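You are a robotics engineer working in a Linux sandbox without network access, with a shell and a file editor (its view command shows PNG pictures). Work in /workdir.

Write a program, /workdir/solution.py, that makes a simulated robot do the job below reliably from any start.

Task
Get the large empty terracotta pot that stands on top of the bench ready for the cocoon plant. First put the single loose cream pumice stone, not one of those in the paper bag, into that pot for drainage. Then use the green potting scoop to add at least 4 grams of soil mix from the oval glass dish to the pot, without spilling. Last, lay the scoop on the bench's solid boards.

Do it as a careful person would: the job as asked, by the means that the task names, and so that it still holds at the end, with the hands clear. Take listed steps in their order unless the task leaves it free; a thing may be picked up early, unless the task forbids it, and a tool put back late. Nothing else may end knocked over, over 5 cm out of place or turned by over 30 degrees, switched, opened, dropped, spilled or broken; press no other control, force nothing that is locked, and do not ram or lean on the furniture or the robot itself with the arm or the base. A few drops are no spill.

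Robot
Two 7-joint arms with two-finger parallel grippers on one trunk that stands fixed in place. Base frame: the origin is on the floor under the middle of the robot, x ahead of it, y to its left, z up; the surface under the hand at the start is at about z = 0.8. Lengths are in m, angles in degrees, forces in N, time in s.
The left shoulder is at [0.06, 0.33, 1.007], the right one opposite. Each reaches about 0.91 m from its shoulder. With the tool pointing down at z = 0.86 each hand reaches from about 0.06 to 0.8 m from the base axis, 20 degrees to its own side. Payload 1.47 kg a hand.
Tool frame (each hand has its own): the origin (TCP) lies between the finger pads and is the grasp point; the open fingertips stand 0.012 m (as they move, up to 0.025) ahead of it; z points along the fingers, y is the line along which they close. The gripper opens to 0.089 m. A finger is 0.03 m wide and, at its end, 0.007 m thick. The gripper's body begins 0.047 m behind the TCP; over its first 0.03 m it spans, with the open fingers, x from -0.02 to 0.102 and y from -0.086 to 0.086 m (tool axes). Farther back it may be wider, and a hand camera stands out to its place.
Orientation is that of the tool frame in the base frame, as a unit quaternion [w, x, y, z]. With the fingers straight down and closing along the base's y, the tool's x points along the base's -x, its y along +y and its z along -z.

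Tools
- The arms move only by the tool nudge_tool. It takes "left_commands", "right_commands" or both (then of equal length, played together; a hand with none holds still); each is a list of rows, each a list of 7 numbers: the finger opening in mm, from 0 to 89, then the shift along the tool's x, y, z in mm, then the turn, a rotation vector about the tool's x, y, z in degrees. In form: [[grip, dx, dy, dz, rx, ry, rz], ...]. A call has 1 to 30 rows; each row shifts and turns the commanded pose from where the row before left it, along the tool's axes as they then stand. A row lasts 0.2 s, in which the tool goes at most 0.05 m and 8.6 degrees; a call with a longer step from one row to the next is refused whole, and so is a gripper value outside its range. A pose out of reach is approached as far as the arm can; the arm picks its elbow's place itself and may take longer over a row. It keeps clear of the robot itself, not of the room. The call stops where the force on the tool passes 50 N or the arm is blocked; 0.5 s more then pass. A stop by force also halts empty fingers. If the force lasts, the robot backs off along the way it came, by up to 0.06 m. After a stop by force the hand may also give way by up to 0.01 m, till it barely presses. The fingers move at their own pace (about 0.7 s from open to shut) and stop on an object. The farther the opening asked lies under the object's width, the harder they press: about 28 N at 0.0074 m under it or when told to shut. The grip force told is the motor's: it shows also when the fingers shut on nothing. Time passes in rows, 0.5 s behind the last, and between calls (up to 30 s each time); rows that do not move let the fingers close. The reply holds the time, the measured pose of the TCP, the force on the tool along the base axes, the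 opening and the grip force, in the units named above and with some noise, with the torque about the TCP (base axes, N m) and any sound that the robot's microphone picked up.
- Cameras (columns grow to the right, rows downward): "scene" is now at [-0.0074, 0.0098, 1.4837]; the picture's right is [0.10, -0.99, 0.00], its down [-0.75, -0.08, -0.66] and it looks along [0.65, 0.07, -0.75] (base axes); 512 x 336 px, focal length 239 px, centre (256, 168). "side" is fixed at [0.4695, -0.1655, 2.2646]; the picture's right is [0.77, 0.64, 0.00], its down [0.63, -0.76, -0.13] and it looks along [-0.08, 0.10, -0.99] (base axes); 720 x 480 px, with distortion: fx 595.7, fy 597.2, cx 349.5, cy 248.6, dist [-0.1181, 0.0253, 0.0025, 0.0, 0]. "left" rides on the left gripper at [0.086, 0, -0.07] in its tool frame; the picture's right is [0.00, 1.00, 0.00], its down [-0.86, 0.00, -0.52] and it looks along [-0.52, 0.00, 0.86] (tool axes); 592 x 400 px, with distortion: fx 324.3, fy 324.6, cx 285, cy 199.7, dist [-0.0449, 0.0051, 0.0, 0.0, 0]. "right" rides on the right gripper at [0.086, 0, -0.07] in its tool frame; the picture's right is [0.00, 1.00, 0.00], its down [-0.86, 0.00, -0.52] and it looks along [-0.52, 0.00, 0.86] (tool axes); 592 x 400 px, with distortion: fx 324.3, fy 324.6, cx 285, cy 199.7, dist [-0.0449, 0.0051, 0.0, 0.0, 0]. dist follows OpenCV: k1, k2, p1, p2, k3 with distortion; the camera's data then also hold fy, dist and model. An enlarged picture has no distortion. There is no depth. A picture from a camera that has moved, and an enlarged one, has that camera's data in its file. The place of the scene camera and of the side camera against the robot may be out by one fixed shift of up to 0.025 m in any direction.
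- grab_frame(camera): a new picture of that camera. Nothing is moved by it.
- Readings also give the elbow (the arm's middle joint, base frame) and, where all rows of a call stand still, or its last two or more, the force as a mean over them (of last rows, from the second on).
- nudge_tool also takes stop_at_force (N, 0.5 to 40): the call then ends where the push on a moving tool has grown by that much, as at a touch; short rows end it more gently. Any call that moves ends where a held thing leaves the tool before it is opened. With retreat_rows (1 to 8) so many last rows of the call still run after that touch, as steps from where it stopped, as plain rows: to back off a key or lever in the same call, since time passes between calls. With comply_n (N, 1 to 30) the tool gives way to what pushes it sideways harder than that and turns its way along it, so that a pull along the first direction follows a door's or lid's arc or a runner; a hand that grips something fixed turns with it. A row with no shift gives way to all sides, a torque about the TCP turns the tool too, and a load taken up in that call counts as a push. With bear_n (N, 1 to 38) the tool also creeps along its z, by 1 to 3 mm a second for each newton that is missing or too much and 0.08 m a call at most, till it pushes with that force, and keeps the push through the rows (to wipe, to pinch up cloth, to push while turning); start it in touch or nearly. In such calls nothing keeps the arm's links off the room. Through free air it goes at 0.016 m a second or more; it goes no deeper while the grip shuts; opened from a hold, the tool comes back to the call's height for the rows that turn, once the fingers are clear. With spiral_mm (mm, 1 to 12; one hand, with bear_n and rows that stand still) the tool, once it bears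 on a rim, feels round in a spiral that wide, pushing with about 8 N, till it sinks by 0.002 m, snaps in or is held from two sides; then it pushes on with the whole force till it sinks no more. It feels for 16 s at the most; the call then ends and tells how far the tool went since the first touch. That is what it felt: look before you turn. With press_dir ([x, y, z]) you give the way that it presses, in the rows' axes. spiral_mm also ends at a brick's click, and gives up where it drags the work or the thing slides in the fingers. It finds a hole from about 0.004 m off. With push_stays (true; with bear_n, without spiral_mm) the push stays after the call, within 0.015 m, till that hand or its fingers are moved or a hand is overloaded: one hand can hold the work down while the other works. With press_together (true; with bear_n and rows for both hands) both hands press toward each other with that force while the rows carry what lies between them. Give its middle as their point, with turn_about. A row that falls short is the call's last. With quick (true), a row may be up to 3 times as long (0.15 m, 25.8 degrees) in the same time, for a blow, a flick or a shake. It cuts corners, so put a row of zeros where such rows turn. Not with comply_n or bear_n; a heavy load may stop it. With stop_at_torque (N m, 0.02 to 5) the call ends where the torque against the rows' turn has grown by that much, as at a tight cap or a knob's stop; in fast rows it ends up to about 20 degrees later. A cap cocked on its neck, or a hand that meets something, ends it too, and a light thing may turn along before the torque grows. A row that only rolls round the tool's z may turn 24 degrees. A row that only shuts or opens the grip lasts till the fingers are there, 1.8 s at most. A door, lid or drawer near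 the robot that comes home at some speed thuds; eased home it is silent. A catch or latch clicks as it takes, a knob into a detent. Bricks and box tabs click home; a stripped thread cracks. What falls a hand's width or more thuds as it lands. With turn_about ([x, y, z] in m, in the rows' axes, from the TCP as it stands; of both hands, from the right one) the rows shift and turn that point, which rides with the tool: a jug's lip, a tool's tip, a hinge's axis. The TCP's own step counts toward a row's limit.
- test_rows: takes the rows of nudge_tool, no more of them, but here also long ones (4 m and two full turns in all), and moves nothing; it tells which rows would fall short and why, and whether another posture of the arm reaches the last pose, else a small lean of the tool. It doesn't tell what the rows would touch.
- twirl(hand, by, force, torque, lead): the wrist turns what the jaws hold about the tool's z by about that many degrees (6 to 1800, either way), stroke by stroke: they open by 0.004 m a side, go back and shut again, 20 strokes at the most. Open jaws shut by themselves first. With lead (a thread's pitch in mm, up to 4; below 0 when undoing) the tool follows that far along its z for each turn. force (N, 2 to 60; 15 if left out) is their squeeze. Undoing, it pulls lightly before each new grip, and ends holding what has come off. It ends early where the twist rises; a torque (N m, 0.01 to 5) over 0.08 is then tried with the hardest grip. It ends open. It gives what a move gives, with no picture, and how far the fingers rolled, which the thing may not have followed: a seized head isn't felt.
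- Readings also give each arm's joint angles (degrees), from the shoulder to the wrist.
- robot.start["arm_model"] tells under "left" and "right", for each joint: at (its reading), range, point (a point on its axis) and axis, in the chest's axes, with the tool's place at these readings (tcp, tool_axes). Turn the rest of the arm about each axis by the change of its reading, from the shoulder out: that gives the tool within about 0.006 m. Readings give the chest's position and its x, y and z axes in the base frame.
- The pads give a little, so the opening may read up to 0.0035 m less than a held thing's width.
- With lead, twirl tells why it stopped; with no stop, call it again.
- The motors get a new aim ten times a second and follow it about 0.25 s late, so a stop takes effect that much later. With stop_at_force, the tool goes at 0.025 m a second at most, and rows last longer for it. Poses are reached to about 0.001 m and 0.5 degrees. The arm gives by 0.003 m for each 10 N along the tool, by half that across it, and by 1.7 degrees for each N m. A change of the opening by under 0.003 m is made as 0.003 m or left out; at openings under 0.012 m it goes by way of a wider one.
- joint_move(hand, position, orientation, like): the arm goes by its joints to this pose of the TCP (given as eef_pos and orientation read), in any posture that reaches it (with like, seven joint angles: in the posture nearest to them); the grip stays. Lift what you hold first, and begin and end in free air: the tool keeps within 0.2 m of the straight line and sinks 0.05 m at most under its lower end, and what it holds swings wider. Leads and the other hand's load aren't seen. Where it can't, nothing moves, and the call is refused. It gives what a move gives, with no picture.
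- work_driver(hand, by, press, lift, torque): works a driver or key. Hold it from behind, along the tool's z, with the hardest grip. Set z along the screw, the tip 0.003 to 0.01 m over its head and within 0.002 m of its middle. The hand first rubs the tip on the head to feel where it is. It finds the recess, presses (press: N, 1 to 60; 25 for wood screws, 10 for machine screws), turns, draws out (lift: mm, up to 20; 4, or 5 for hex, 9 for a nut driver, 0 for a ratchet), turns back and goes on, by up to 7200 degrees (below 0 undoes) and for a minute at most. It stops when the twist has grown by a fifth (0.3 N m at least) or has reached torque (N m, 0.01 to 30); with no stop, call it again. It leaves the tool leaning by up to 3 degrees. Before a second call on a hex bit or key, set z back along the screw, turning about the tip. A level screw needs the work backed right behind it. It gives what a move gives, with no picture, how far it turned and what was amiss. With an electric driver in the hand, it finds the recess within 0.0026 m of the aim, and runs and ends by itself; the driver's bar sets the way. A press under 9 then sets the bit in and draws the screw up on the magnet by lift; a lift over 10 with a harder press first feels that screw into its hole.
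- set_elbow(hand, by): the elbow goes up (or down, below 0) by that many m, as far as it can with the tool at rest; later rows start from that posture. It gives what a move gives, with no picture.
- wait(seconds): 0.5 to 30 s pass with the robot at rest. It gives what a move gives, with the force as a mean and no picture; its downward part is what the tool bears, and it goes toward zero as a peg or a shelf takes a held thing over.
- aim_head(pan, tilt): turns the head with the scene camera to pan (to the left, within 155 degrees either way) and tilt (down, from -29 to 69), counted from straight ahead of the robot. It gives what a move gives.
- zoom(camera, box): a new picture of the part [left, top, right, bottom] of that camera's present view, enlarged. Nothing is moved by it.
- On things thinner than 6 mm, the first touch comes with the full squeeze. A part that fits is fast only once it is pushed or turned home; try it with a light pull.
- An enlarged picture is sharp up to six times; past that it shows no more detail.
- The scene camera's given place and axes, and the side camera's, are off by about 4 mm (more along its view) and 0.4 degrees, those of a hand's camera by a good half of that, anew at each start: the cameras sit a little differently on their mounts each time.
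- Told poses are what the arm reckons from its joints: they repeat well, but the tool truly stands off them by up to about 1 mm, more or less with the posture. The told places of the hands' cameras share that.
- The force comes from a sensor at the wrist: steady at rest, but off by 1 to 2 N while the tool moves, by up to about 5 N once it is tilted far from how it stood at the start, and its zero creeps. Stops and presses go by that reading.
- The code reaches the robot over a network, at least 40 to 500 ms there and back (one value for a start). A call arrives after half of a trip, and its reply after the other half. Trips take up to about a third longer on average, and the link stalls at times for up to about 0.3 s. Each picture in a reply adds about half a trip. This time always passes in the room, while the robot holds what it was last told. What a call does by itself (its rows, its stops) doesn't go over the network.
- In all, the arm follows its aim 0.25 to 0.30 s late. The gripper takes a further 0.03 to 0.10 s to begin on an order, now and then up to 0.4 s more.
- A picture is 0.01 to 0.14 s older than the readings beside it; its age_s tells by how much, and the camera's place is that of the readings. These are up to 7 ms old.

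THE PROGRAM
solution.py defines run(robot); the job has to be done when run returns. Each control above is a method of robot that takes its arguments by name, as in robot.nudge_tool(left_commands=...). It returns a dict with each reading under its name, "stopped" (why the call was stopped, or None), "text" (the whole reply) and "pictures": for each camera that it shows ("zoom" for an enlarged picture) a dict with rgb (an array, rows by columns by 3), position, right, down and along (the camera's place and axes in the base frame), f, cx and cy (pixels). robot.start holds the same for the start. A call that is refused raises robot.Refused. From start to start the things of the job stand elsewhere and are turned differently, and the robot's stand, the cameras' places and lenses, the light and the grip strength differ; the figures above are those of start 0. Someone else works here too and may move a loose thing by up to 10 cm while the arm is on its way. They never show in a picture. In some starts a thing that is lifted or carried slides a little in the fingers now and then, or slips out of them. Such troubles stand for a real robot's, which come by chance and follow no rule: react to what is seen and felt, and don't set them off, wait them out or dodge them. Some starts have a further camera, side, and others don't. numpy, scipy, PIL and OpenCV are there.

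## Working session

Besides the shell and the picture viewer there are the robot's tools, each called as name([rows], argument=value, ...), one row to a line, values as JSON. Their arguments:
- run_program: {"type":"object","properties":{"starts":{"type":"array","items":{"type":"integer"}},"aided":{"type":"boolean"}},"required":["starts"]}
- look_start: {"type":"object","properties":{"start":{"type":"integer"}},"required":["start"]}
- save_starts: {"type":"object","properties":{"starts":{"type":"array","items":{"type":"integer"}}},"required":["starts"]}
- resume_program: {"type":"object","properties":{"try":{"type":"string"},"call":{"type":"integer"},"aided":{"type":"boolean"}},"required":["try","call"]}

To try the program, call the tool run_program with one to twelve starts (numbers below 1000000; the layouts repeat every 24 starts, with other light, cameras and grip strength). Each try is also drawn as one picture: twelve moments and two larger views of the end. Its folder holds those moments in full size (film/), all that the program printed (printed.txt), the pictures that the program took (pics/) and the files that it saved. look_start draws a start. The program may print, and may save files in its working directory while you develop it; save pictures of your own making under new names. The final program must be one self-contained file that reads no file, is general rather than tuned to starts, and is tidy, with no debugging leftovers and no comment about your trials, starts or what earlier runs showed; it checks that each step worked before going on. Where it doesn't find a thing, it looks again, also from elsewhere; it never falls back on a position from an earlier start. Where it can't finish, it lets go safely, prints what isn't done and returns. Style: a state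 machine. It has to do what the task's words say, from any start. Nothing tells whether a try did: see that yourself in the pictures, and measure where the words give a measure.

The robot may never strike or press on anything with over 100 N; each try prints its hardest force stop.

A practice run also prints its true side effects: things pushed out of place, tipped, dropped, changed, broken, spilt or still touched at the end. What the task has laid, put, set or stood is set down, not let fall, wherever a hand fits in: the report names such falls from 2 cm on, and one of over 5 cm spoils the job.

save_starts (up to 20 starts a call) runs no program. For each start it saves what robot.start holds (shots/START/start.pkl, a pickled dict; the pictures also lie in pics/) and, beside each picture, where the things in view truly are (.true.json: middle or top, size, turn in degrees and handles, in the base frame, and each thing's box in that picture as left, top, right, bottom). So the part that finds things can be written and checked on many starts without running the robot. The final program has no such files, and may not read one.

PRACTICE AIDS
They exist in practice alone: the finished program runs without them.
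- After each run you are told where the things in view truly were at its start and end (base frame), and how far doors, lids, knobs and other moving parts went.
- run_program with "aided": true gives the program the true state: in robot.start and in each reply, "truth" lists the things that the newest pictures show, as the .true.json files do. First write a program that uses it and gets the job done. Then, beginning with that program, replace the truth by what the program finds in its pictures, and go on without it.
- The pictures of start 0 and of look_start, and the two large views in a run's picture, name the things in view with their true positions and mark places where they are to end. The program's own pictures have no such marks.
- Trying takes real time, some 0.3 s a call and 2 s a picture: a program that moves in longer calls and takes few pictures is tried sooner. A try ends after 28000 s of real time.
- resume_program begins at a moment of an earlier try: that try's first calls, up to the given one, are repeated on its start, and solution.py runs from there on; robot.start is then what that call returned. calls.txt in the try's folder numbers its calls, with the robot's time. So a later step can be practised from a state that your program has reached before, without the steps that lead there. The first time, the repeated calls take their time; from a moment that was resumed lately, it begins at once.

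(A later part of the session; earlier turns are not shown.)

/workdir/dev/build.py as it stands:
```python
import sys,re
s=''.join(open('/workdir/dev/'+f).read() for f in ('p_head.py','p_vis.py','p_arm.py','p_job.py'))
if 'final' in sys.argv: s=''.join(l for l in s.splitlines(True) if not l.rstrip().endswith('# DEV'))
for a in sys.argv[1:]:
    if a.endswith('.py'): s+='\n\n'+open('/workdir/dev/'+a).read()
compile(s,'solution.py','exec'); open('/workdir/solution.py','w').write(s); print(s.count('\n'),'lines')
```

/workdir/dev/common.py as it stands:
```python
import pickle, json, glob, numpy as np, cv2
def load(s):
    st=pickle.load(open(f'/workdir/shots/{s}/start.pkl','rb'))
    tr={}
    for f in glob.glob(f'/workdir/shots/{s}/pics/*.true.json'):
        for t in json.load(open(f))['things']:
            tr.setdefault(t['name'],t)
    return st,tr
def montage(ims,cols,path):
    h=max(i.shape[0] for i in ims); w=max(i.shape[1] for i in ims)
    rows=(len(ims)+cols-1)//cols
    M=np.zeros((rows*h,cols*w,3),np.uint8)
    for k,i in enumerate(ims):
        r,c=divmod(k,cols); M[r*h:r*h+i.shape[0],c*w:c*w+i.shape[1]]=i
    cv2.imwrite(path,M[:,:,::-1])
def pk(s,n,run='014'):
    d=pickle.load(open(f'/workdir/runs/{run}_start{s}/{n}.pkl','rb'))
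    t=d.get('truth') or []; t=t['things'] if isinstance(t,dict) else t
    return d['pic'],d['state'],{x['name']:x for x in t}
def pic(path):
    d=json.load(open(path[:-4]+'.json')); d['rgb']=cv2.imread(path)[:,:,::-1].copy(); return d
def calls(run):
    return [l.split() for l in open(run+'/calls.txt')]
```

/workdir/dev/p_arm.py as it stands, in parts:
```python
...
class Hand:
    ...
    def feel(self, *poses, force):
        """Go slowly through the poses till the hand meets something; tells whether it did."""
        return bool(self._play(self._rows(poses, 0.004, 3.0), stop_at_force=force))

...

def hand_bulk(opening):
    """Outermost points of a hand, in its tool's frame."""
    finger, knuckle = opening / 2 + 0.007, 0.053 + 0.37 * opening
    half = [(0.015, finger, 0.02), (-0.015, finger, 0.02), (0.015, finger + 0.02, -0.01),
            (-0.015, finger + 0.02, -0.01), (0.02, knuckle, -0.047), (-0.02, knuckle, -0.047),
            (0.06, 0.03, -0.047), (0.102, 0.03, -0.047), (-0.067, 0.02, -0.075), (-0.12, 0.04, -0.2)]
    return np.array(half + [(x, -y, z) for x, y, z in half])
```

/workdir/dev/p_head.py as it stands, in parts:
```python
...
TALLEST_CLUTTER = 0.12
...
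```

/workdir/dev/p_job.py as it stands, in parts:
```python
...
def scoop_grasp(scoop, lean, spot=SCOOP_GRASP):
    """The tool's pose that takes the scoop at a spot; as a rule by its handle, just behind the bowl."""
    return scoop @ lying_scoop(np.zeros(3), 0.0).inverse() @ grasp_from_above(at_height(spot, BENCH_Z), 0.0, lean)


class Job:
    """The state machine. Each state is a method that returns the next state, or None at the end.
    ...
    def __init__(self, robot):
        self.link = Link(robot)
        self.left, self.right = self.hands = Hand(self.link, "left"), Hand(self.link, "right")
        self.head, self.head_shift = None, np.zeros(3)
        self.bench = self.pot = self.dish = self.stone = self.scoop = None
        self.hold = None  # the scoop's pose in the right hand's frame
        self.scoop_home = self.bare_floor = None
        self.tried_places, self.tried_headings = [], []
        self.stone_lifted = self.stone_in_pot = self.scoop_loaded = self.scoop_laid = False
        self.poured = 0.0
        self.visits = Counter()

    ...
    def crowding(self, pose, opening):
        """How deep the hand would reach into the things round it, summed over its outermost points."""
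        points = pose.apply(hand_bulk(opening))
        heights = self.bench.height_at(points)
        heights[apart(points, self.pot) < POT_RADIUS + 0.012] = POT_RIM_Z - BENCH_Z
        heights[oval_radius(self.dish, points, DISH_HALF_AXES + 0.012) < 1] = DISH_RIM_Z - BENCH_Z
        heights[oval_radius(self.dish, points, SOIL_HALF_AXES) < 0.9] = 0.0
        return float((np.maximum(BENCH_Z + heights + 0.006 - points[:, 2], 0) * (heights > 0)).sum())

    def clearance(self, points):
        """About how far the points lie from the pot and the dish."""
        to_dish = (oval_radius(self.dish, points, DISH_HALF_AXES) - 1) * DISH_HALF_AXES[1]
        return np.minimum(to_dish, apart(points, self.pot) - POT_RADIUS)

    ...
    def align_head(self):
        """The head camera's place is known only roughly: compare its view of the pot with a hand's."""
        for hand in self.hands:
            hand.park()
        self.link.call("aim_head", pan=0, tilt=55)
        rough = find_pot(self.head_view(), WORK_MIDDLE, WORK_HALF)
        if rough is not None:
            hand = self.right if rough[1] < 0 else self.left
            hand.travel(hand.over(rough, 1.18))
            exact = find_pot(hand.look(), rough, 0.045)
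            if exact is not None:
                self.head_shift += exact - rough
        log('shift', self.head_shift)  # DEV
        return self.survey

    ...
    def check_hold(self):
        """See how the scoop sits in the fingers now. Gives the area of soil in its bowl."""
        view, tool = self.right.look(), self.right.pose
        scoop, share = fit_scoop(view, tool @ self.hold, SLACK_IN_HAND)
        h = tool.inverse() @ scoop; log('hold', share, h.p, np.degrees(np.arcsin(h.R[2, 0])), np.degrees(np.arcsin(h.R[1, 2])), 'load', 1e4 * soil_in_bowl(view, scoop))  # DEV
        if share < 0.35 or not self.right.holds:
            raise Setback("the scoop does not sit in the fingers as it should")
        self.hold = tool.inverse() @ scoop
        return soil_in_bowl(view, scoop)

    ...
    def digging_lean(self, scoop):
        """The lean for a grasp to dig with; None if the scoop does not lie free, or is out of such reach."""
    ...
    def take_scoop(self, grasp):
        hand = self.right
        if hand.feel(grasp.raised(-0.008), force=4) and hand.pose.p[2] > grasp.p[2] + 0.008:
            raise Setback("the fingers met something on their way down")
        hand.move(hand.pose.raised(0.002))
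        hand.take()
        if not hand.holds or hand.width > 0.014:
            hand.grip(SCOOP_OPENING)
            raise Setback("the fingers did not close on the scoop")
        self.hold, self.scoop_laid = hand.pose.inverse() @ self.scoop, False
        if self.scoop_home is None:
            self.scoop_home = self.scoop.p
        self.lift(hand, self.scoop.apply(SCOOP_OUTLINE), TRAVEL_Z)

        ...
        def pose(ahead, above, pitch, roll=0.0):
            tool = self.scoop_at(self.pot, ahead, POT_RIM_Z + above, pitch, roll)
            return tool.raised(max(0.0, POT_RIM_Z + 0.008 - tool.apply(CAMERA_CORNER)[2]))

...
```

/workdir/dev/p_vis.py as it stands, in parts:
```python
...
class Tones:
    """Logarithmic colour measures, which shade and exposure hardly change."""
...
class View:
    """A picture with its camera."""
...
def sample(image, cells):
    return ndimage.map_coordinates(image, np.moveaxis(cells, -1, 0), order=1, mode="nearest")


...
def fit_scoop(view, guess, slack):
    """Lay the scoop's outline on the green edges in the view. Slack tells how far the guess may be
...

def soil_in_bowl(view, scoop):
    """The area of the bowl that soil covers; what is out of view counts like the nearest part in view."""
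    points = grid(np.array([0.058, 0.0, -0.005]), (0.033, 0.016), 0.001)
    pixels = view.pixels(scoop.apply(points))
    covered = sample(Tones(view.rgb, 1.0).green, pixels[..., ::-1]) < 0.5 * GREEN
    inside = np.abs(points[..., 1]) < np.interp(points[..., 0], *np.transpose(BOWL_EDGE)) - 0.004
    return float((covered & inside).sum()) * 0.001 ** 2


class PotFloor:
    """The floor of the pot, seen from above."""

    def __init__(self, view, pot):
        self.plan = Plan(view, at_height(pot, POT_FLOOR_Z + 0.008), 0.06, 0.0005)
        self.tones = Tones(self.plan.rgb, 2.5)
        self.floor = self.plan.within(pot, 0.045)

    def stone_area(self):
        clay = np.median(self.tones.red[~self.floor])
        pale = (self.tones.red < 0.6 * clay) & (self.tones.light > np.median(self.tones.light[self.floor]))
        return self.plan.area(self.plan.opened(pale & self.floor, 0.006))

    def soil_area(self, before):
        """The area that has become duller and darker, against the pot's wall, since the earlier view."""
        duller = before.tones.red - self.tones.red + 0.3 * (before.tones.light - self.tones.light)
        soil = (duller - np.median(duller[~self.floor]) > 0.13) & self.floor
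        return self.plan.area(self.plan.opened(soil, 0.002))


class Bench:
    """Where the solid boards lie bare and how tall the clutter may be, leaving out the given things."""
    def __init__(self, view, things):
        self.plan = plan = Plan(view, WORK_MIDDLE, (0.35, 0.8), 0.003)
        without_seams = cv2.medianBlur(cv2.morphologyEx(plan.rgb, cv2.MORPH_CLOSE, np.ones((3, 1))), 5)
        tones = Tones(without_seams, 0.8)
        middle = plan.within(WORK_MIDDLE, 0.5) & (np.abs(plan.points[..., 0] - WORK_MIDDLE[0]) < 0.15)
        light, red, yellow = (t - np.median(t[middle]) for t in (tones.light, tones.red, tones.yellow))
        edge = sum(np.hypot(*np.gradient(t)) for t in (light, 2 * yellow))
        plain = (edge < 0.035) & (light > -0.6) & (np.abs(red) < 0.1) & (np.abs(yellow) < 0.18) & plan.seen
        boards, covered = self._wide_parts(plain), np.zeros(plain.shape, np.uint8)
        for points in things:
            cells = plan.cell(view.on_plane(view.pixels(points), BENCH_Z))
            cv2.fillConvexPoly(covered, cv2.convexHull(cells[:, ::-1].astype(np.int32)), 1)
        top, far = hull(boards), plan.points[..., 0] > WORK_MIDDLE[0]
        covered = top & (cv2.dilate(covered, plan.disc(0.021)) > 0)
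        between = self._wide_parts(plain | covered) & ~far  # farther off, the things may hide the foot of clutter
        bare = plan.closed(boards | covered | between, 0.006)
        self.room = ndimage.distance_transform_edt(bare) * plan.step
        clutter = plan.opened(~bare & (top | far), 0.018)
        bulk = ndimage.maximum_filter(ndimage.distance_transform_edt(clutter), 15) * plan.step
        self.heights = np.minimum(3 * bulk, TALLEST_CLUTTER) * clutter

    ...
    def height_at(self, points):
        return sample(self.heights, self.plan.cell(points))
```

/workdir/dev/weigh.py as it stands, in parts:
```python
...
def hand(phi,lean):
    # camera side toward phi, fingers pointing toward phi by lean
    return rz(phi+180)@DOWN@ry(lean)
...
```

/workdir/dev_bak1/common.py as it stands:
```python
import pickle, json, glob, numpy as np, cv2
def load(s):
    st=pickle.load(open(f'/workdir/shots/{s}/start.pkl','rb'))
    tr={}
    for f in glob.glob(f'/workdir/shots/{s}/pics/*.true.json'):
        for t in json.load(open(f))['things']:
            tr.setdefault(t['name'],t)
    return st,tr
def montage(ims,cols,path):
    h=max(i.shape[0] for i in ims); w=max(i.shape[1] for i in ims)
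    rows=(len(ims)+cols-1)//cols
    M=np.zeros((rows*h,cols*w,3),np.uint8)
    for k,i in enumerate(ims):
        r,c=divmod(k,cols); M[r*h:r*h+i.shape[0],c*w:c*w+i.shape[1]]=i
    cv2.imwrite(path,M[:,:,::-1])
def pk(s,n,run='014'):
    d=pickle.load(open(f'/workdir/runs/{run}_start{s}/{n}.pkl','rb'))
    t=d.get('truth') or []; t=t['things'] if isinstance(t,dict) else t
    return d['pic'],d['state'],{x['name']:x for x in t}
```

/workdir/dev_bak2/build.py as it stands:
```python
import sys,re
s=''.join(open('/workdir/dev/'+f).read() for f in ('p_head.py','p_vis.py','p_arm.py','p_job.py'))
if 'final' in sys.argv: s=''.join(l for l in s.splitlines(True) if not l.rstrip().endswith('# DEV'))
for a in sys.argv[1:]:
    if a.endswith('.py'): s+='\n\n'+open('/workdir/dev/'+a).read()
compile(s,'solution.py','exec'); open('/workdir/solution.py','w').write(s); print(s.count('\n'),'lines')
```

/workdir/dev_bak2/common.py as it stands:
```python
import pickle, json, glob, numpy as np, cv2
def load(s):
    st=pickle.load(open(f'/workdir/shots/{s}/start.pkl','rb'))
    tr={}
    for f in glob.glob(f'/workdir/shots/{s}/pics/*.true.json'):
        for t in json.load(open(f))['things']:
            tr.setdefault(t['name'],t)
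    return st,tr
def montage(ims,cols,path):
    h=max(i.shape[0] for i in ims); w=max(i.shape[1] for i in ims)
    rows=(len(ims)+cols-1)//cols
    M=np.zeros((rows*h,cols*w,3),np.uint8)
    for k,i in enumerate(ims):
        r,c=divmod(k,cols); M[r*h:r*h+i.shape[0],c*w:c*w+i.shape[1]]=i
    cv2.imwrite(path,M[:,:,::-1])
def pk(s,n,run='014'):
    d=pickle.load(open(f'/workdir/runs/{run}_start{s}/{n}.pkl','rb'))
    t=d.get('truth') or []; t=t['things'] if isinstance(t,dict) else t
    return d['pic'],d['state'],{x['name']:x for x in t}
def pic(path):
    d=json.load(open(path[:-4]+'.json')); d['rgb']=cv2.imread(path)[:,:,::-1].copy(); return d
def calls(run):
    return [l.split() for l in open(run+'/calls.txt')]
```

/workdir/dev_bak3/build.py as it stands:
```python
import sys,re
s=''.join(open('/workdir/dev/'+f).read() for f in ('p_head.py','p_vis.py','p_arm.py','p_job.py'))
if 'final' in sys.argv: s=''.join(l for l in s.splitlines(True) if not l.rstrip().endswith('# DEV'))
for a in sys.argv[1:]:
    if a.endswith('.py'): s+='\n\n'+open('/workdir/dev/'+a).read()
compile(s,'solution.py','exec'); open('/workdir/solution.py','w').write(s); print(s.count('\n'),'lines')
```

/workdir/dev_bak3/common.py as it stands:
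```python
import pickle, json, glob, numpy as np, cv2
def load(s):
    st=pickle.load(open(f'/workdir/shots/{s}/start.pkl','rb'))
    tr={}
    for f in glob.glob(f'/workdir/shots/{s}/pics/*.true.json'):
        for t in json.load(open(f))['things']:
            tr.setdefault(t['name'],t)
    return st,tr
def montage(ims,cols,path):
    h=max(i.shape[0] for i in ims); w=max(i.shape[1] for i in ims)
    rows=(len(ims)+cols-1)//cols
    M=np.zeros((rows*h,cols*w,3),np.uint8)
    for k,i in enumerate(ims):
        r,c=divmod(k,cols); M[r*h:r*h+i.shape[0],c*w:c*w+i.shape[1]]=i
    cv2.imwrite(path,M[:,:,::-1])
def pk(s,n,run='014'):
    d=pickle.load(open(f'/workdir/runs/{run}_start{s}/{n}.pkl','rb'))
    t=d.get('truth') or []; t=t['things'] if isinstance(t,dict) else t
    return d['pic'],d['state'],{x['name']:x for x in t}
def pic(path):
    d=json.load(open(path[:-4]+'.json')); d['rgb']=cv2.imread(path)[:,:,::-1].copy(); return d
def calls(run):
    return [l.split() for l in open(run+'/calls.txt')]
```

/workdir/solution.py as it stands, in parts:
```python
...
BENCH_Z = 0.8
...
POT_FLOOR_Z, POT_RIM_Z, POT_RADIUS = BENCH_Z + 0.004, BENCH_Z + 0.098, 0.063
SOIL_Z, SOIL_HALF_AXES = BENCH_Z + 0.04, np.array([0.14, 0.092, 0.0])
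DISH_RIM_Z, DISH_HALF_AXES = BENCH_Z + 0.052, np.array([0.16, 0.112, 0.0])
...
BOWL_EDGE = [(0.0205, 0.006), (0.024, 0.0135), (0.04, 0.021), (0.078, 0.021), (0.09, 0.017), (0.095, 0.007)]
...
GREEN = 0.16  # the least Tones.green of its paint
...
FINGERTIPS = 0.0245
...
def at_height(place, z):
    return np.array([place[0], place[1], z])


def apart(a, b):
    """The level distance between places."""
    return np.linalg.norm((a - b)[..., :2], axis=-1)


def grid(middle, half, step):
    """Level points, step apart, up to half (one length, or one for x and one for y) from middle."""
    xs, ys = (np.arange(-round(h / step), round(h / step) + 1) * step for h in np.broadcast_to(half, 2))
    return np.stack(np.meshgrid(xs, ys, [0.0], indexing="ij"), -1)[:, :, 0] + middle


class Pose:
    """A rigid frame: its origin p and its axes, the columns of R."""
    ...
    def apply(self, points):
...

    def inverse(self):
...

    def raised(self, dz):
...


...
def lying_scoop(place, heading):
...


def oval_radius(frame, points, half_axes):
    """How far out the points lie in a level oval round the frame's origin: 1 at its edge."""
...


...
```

View /workdir/runs/027_start121/film.png

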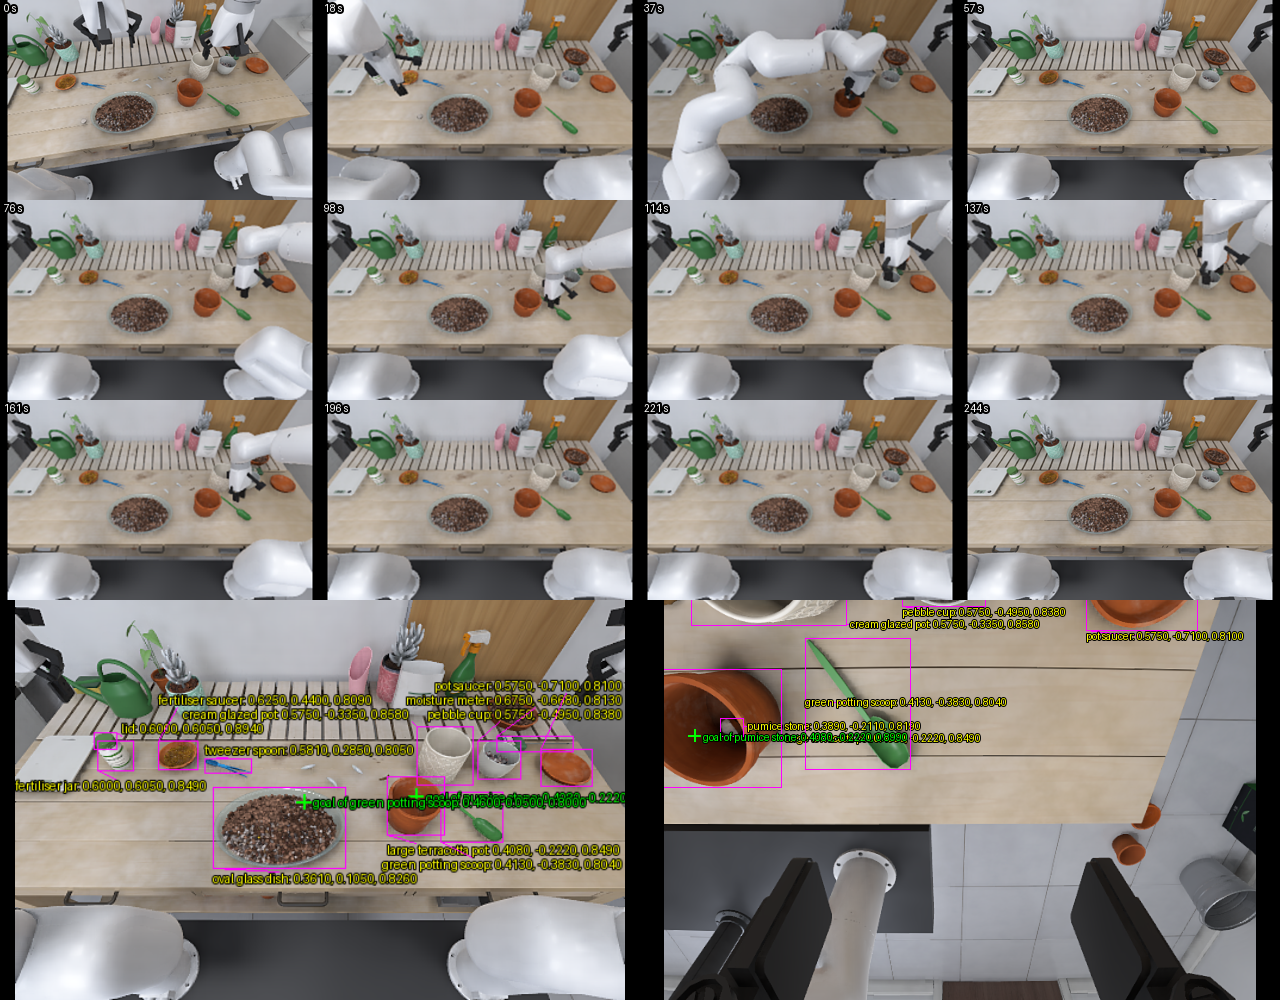

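```bash
cd /workdir/dev; python - <<'E'
from common import *
r='/workdir/runs/027_start192/pics/'
ims=[cv2.imread(r+n+'_right.png')[:,:,::-1] for n in ('065','076','081','085','088','090')]
ims=[cv2.resize(i[60:400,130:440],None,fx=1.4,fy=1.4) for i in ims]
montage(ims,3,'/tmp/q/m.png')
E
```

```text
(no output)
```

View /tmp/q/m.png

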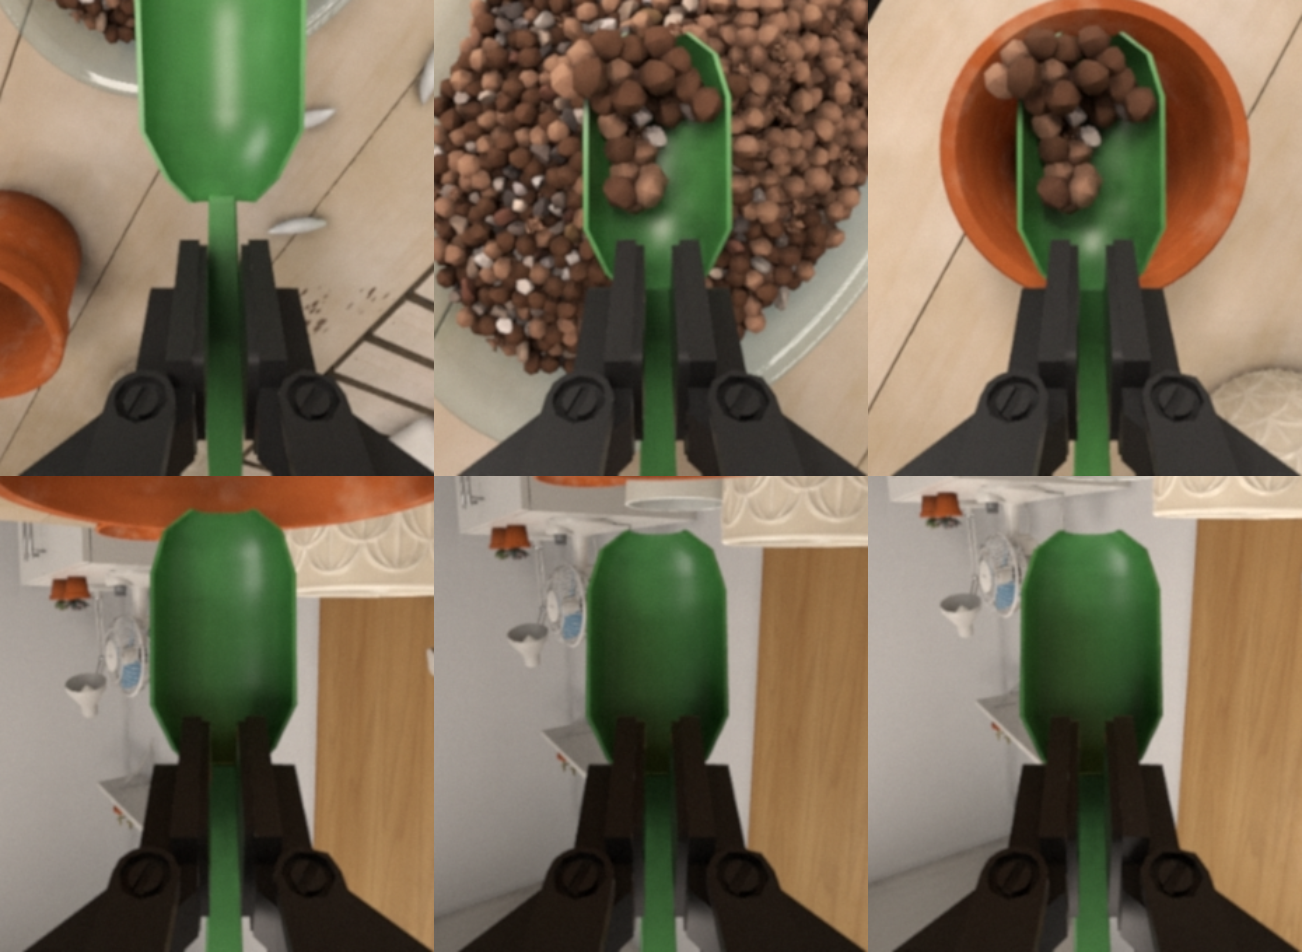

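```bash
cd /workdir/dev; python - <<'E'
s=open('p_vis.py').read()
old=s[s.index("def soil_in_bowl"):s.index("class PotFloor")]
new='''def soil_in_bowl(view, scoop, tool):
    """The area of the bowl that soil covers ahead of the fingers; what lies beyond the picture counts like its edge."""
    points = grid(np.array([0.058, 0.0, -0.005]), (0.033, 0.016), 0.001)
    pixels = view.pixels(scoop.apply(points))
    covered = sample(Tones(view.rgb, 1.0).green, pixels[..., ::-1]) < 0.5 * GREEN
    inside = np.abs(points[..., 1]) < np.interp(points[..., 0], *np.transpose(BOWL_EDGE)) - 0.004
    ahead = pixels[..., 1] < view.pixels(tool.apply([0.02, 0.0, FINGERTIPS]))[1]
    return float((covered & inside & ahead).sum()) * 0.001 ** 2


'''
s=s.replace(old,new)
open('p_vis.py','w').write(s)

s=open('p_arm.py').read()
old=s[s.index("def hand_bulk"):]
new='''def hand_bulk(opening):
    """Outermost points of a hand, in its tool's frame."""
    finger, knuckle = opening / 2 + 0.007, 0.053 + 0.37 * opening
    half = [(0.015, finger, 0.02), (-0.015, finger, 0.02), (0.015, finger + 0.02, -0.01),
            (-0.015, finger + 0.02, -0.01), (0.02, knuckle, -0.047), (-0.02, knuckle, -0.047),
            (0.06, 0.03, -0.047), (0.102, 0.03, -0.047), *np.linspace((-0.067, 0.02, -0.075), (-0.12, 0.04, -0.2), 7)]
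    return np.array(half + [(x, -y, z) for x, y, z in half])


'''
s=s.replace(old,new)
open('p_arm.py','w').write(s)

s=open('p_job.py').read()
s=s.replace("soil_in_bowl(view, scoop)","soil_in_bowl(view, scoop, tool)")
s=s.replace("self.tried_places, self.tried_headings = [], []","self.tried_places, self.tried_headings, self.failed_grasps = [], [], []")
old=s[s.index('        """How deep the hand would reach'):s.index("    def clearance")]
new='''        """How deep the hand's outermost points would reach into things, in sum; more where a grasp has failed."""
        points = pose.apply(hand_bulk(opening))
        heights = self.bench.height_at(points)
        heights[apart(points, self.pot) < POT_RADIUS + 0.012] = POT_RIM_Z - BENCH_Z
        heights[oval_radius(self.dish, points, DISH_HALF_AXES + 0.012) < 1] = DISH_RIM_Z - BENCH_Z
        heights[oval_radius(self.dish, points, SOIL_HALF_AXES) < 0.9] = 0.0
        depths = np.maximum(BENCH_Z + heights + 0.006 - points[:, 2], 0) * (heights > 0)
        failures = sum(apart(pose.p, old.p) < 0.015 and np.abs(pose.R - old.R).max() < 0.08 for old in self.failed_grasps)
        return float(depths.sum() + 0.02 * failures)

'''
s=s.replace(old,new)
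s=s.replace('''        hand = self.right
        if hand.feel(grasp.raised(-0.008), force=4)''','''        hand = self.right
        self.failed_grasps.append(grasp)
        if hand.feel(grasp.raised(-0.008), force=4)''')
s=s.replace('''        self.hold, self.scoop_laid = hand.pose.inverse() @ self.scoop, False
''','''        self.failed_grasps.pop()
        self.hold, self.scoop_laid = hand.pose.inverse() @ self.scoop, False
''')
open('p_job.py','w').write(s)
E
python build.py
cat > q4.py <<'E'
import sys,os,glob,json,importlib.util,pickle
from common import *
os.chdir('/tmp/q')
spec=importlib.util.spec_from_file_location('S','/workdir/solution.py'); S=importlib.util.module_from_spec(spec); spec.loader.exec_module(S)
r='/workdir/runs/027_start192/pics/'
holds={'065':((0.0044,0.002,0.021),21.9),'072':((-0.0129,0.0023,0.0142),28),'076':((-0.0213,0.0029,0.011),32),'081':((-0.0195,0.0028,0.0119),34),'085':((-0.0203,0.0024,0.0121),35.5),'088':((-0.0236,0.0022,0.0116),39),'090':((-0.0239,0.0025,0.0123),38.5)}
camR=np.array([[0,1,0],[-0.857,0,-0.515],[-0.515,0,0.857]])
for n,(p,a) in holds.items():
    v=S.View(pic(r+n+'_right.png'))
    R=v.axes.T@camR; U,_,Vt=np.linalg.svd(R); R=U@Vt
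    tool=S.Pose(v.eye-R@S.CAMERA,R)
    c,s_=np.cos(np.radians(a)),np.sin(np.radians(a))
    x=np.array([c,0,s_]); y=np.array([0,-1,0]); hold=S.Pose(p,np.c_[x,y,np.cross(x,y)])
    sc,share=S.fit_scoop(v,tool@hold,S.SLACK_IN_HAND)
    print(n,share,1e4*S.soil_in_bowl(v,sc,tool), v.pixels(tool.apply([0.02,0,S.FINGERTIPS])), v.pixels(tool.apply([0.015,0,S.FINGERTIPS])))
E
python q4.py
cat > q5.py <<'E'
import sys,os,glob,json,importlib.util,pickle,types
from common import *
os.chdir('/tmp/q')
spec=importlib.util.spec_from_file_location('S','/workdir/solution.py'); S=importlib.util.module_from_spec(spec); spec.loader.exec_module(S)
st,_=load(0)
out=[]
for s,f,sh,pot,dish,scoop,cream in pickle.load(open('/workdir/dev/bench_cases.pkl','rb')):
    v=S.View(pic(f)); v.eye+=sh; dish=S.Pose(*dish); scoop=S.Pose(*scoop)
    things=[np.vstack([S.at_height(pot,S.BENCH_Z+z)+r*S.CIRCLE for z,r in S.POT_PROFILE]),np.vstack([dish.raised(dz).apply(S.CIRCLE*S.DISH_HALF_AXES) for dz in (-0.03,0.012)]),scoop.apply(S.SCOOP_OUTLINE)]
    j=S.Job(types.SimpleNamespace(start=st)); j.bench=S.Bench(v,things); j.pot=pot; j.dish=dish
    out.append((s%24,s,j.digging_lean(scoop)))
    if s==121:
        sc=S.lying_scoop([0.414,-0.3805],-146.2); print([(l,j.crowding(S.scoop_grasp(sc,l),S.SCOOP_OPENING)) for l in S.SCOOP_LEANS])
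print(sorted(out))
E
python q5.py
```

```text
1246 lines
065 1.0 0.0 [284.48278848 221.48474744] [284.48225771 232.81724629]
072 0.8785046728971962 7.49 [284.4901039  221.47932506] [284.49000072 232.81175272]
076 0.8691588785046729 10.139999999999999 [284.50567719 221.4816748 ] [284.50580563 232.8135013 ]
081 0.8691588785046729 10.72 [284.49452033 221.48699778] [284.49418718 232.8201266 ]
085 0.9626168224299065 0.0 [284.50372617 221.48799763] [284.5034311  232.82104652]
088 0.9626168224299065 0.0 [284.51125338 221.48086179] [284.5112474  232.81331053]
090 0.9626168224299065 0.0 [284.51193524 221.48005883] [284.51195389 232.81284846]
[(26, 0.0022406042056942743), (19, 0.0), (12, 0.0), (4, 0.0)]
[(0, 120, 26), (0, 192, 26), (0, 192, 26), (1, 121, 26), (2, 122, 26), (2, 194, 26), (2, 194, 26), (3, 123, 26), (4, 124, 26), (4, 172, 26), (4, 196, 26), (5, 125, 4), (6, 126, 26), (7, 127, 26), (8, 128, 26), (9, 129, 19), (10, 130, 26), (11, 131, 26), (12, 132, 26), (12, 204, 26), (12, 300, 26), (13, 133, 26), (13, 301, 26), (14, 134, 26), (14, 206, 26), (14, 302, 26), (15, 135, 26), (15, 303, 26), (16, 136, 26), (16, 304, 26), (17, 137, 26), (17, 209, 26), (17, 305, 26), (17, 305, 26), (18, 138, 26), (18, 210, 26), (18, 306, 26), (19, 139, 26), (19, 211, 26), (19, 307, 26), (20, 140, 12), (20, 212, 12), (20, 308, 12), (21, 141, 26), (21, 309, 26), (21, 309, 26), (22, 142, 4), (22, 310, 4), (23, 143, 19), (23, 311, 19), (23, 311, 19)]
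```

```bash
cd /workdir/dev; python - <<'E'
s=open('p_vis.py').read()
s=s.replace("self.heights = np.minimum(3 * bulk, TALLEST_CLUTTER) * clutter","self.heights = ndimage.maximum_filter(np.minimum(3 * bulk, TALLEST_CLUTTER) * clutter, 5)  # rims overhang")
open('p_vis.py','w').write(s)
E
python build.py; python q5.py; awk 'length>120 && !/# DEV$/ {print FILENAME": "FNR": "length}' p_*.py
```

```text
1246 lines
[(26, 0.035415962917686894), (19, 0.0013572582981535852), (12, 0.0), (4, 0.0)]
[(0, 120, 26), (0, 192, 26), (0, 192, 26), (1, 121, 26), (2, 122, 26), (2, 194, 26), (2, 194, 26), (3, 123, 26), (4, 124, 26), (4, 172, 26), (4, 196, 26), (5, 125, 4), (6, 126, 26), (7, 127, 26), (8, 128, 26), (9, 129, 19), (10, 130, 26), (11, 131, 26), (12, 132, 26), (12, 204, 26), (12, 300, 26), (13, 133, 26), (13, 301, 26), (14, 134, 26), (14, 206, 26), (14, 302, 26), (15, 135, 26), (15, 303, 26), (16, 136, 26), (16, 304, 26), (17, 137, 26), (17, 209, 19), (17, 305, 26), (17, 305, 26), (18, 138, 26), (18, 210, 26), (18, 306, 26), (19, 139, 26), (19, 211, 26), (19, 307, 26), (20, 140, 12), (20, 212, 12), (20, 308, 12), (21, 141, 26), (21, 309, 26), (21, 309, 26), (22, 142, 4), (22, 310, 4), (23, 143, 19), (23, 311, 19), (23, 311, 19)]
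p_job.py: 111: 122
```

```bash
cd /workdir/dev; python - <<'E'
s=open('p_job.py').read()
s=s.replace('''        failures = sum(apart(pose.p, old.p) < 0.015 and np.abs(pose.R - old.R).max() < 0.08 for old in self.failed_grasps)
        return float(depths.sum() + 0.02 * failures)
''','''        failures = [apart(pose.p, old.p) < 0.015 and np.abs(pose.R - old.R).max() < 0.08 for old in self.failed_grasps]
        return float(depths.sum() + 0.02 * sum(failures))
''')
open('p_job.py','w').write(s)
E
python build.py; awk 'length>120 && !/# DEV$/ {print FILENAME": "FNR": "length}' p_*.py
```

```text
1246 lines
```

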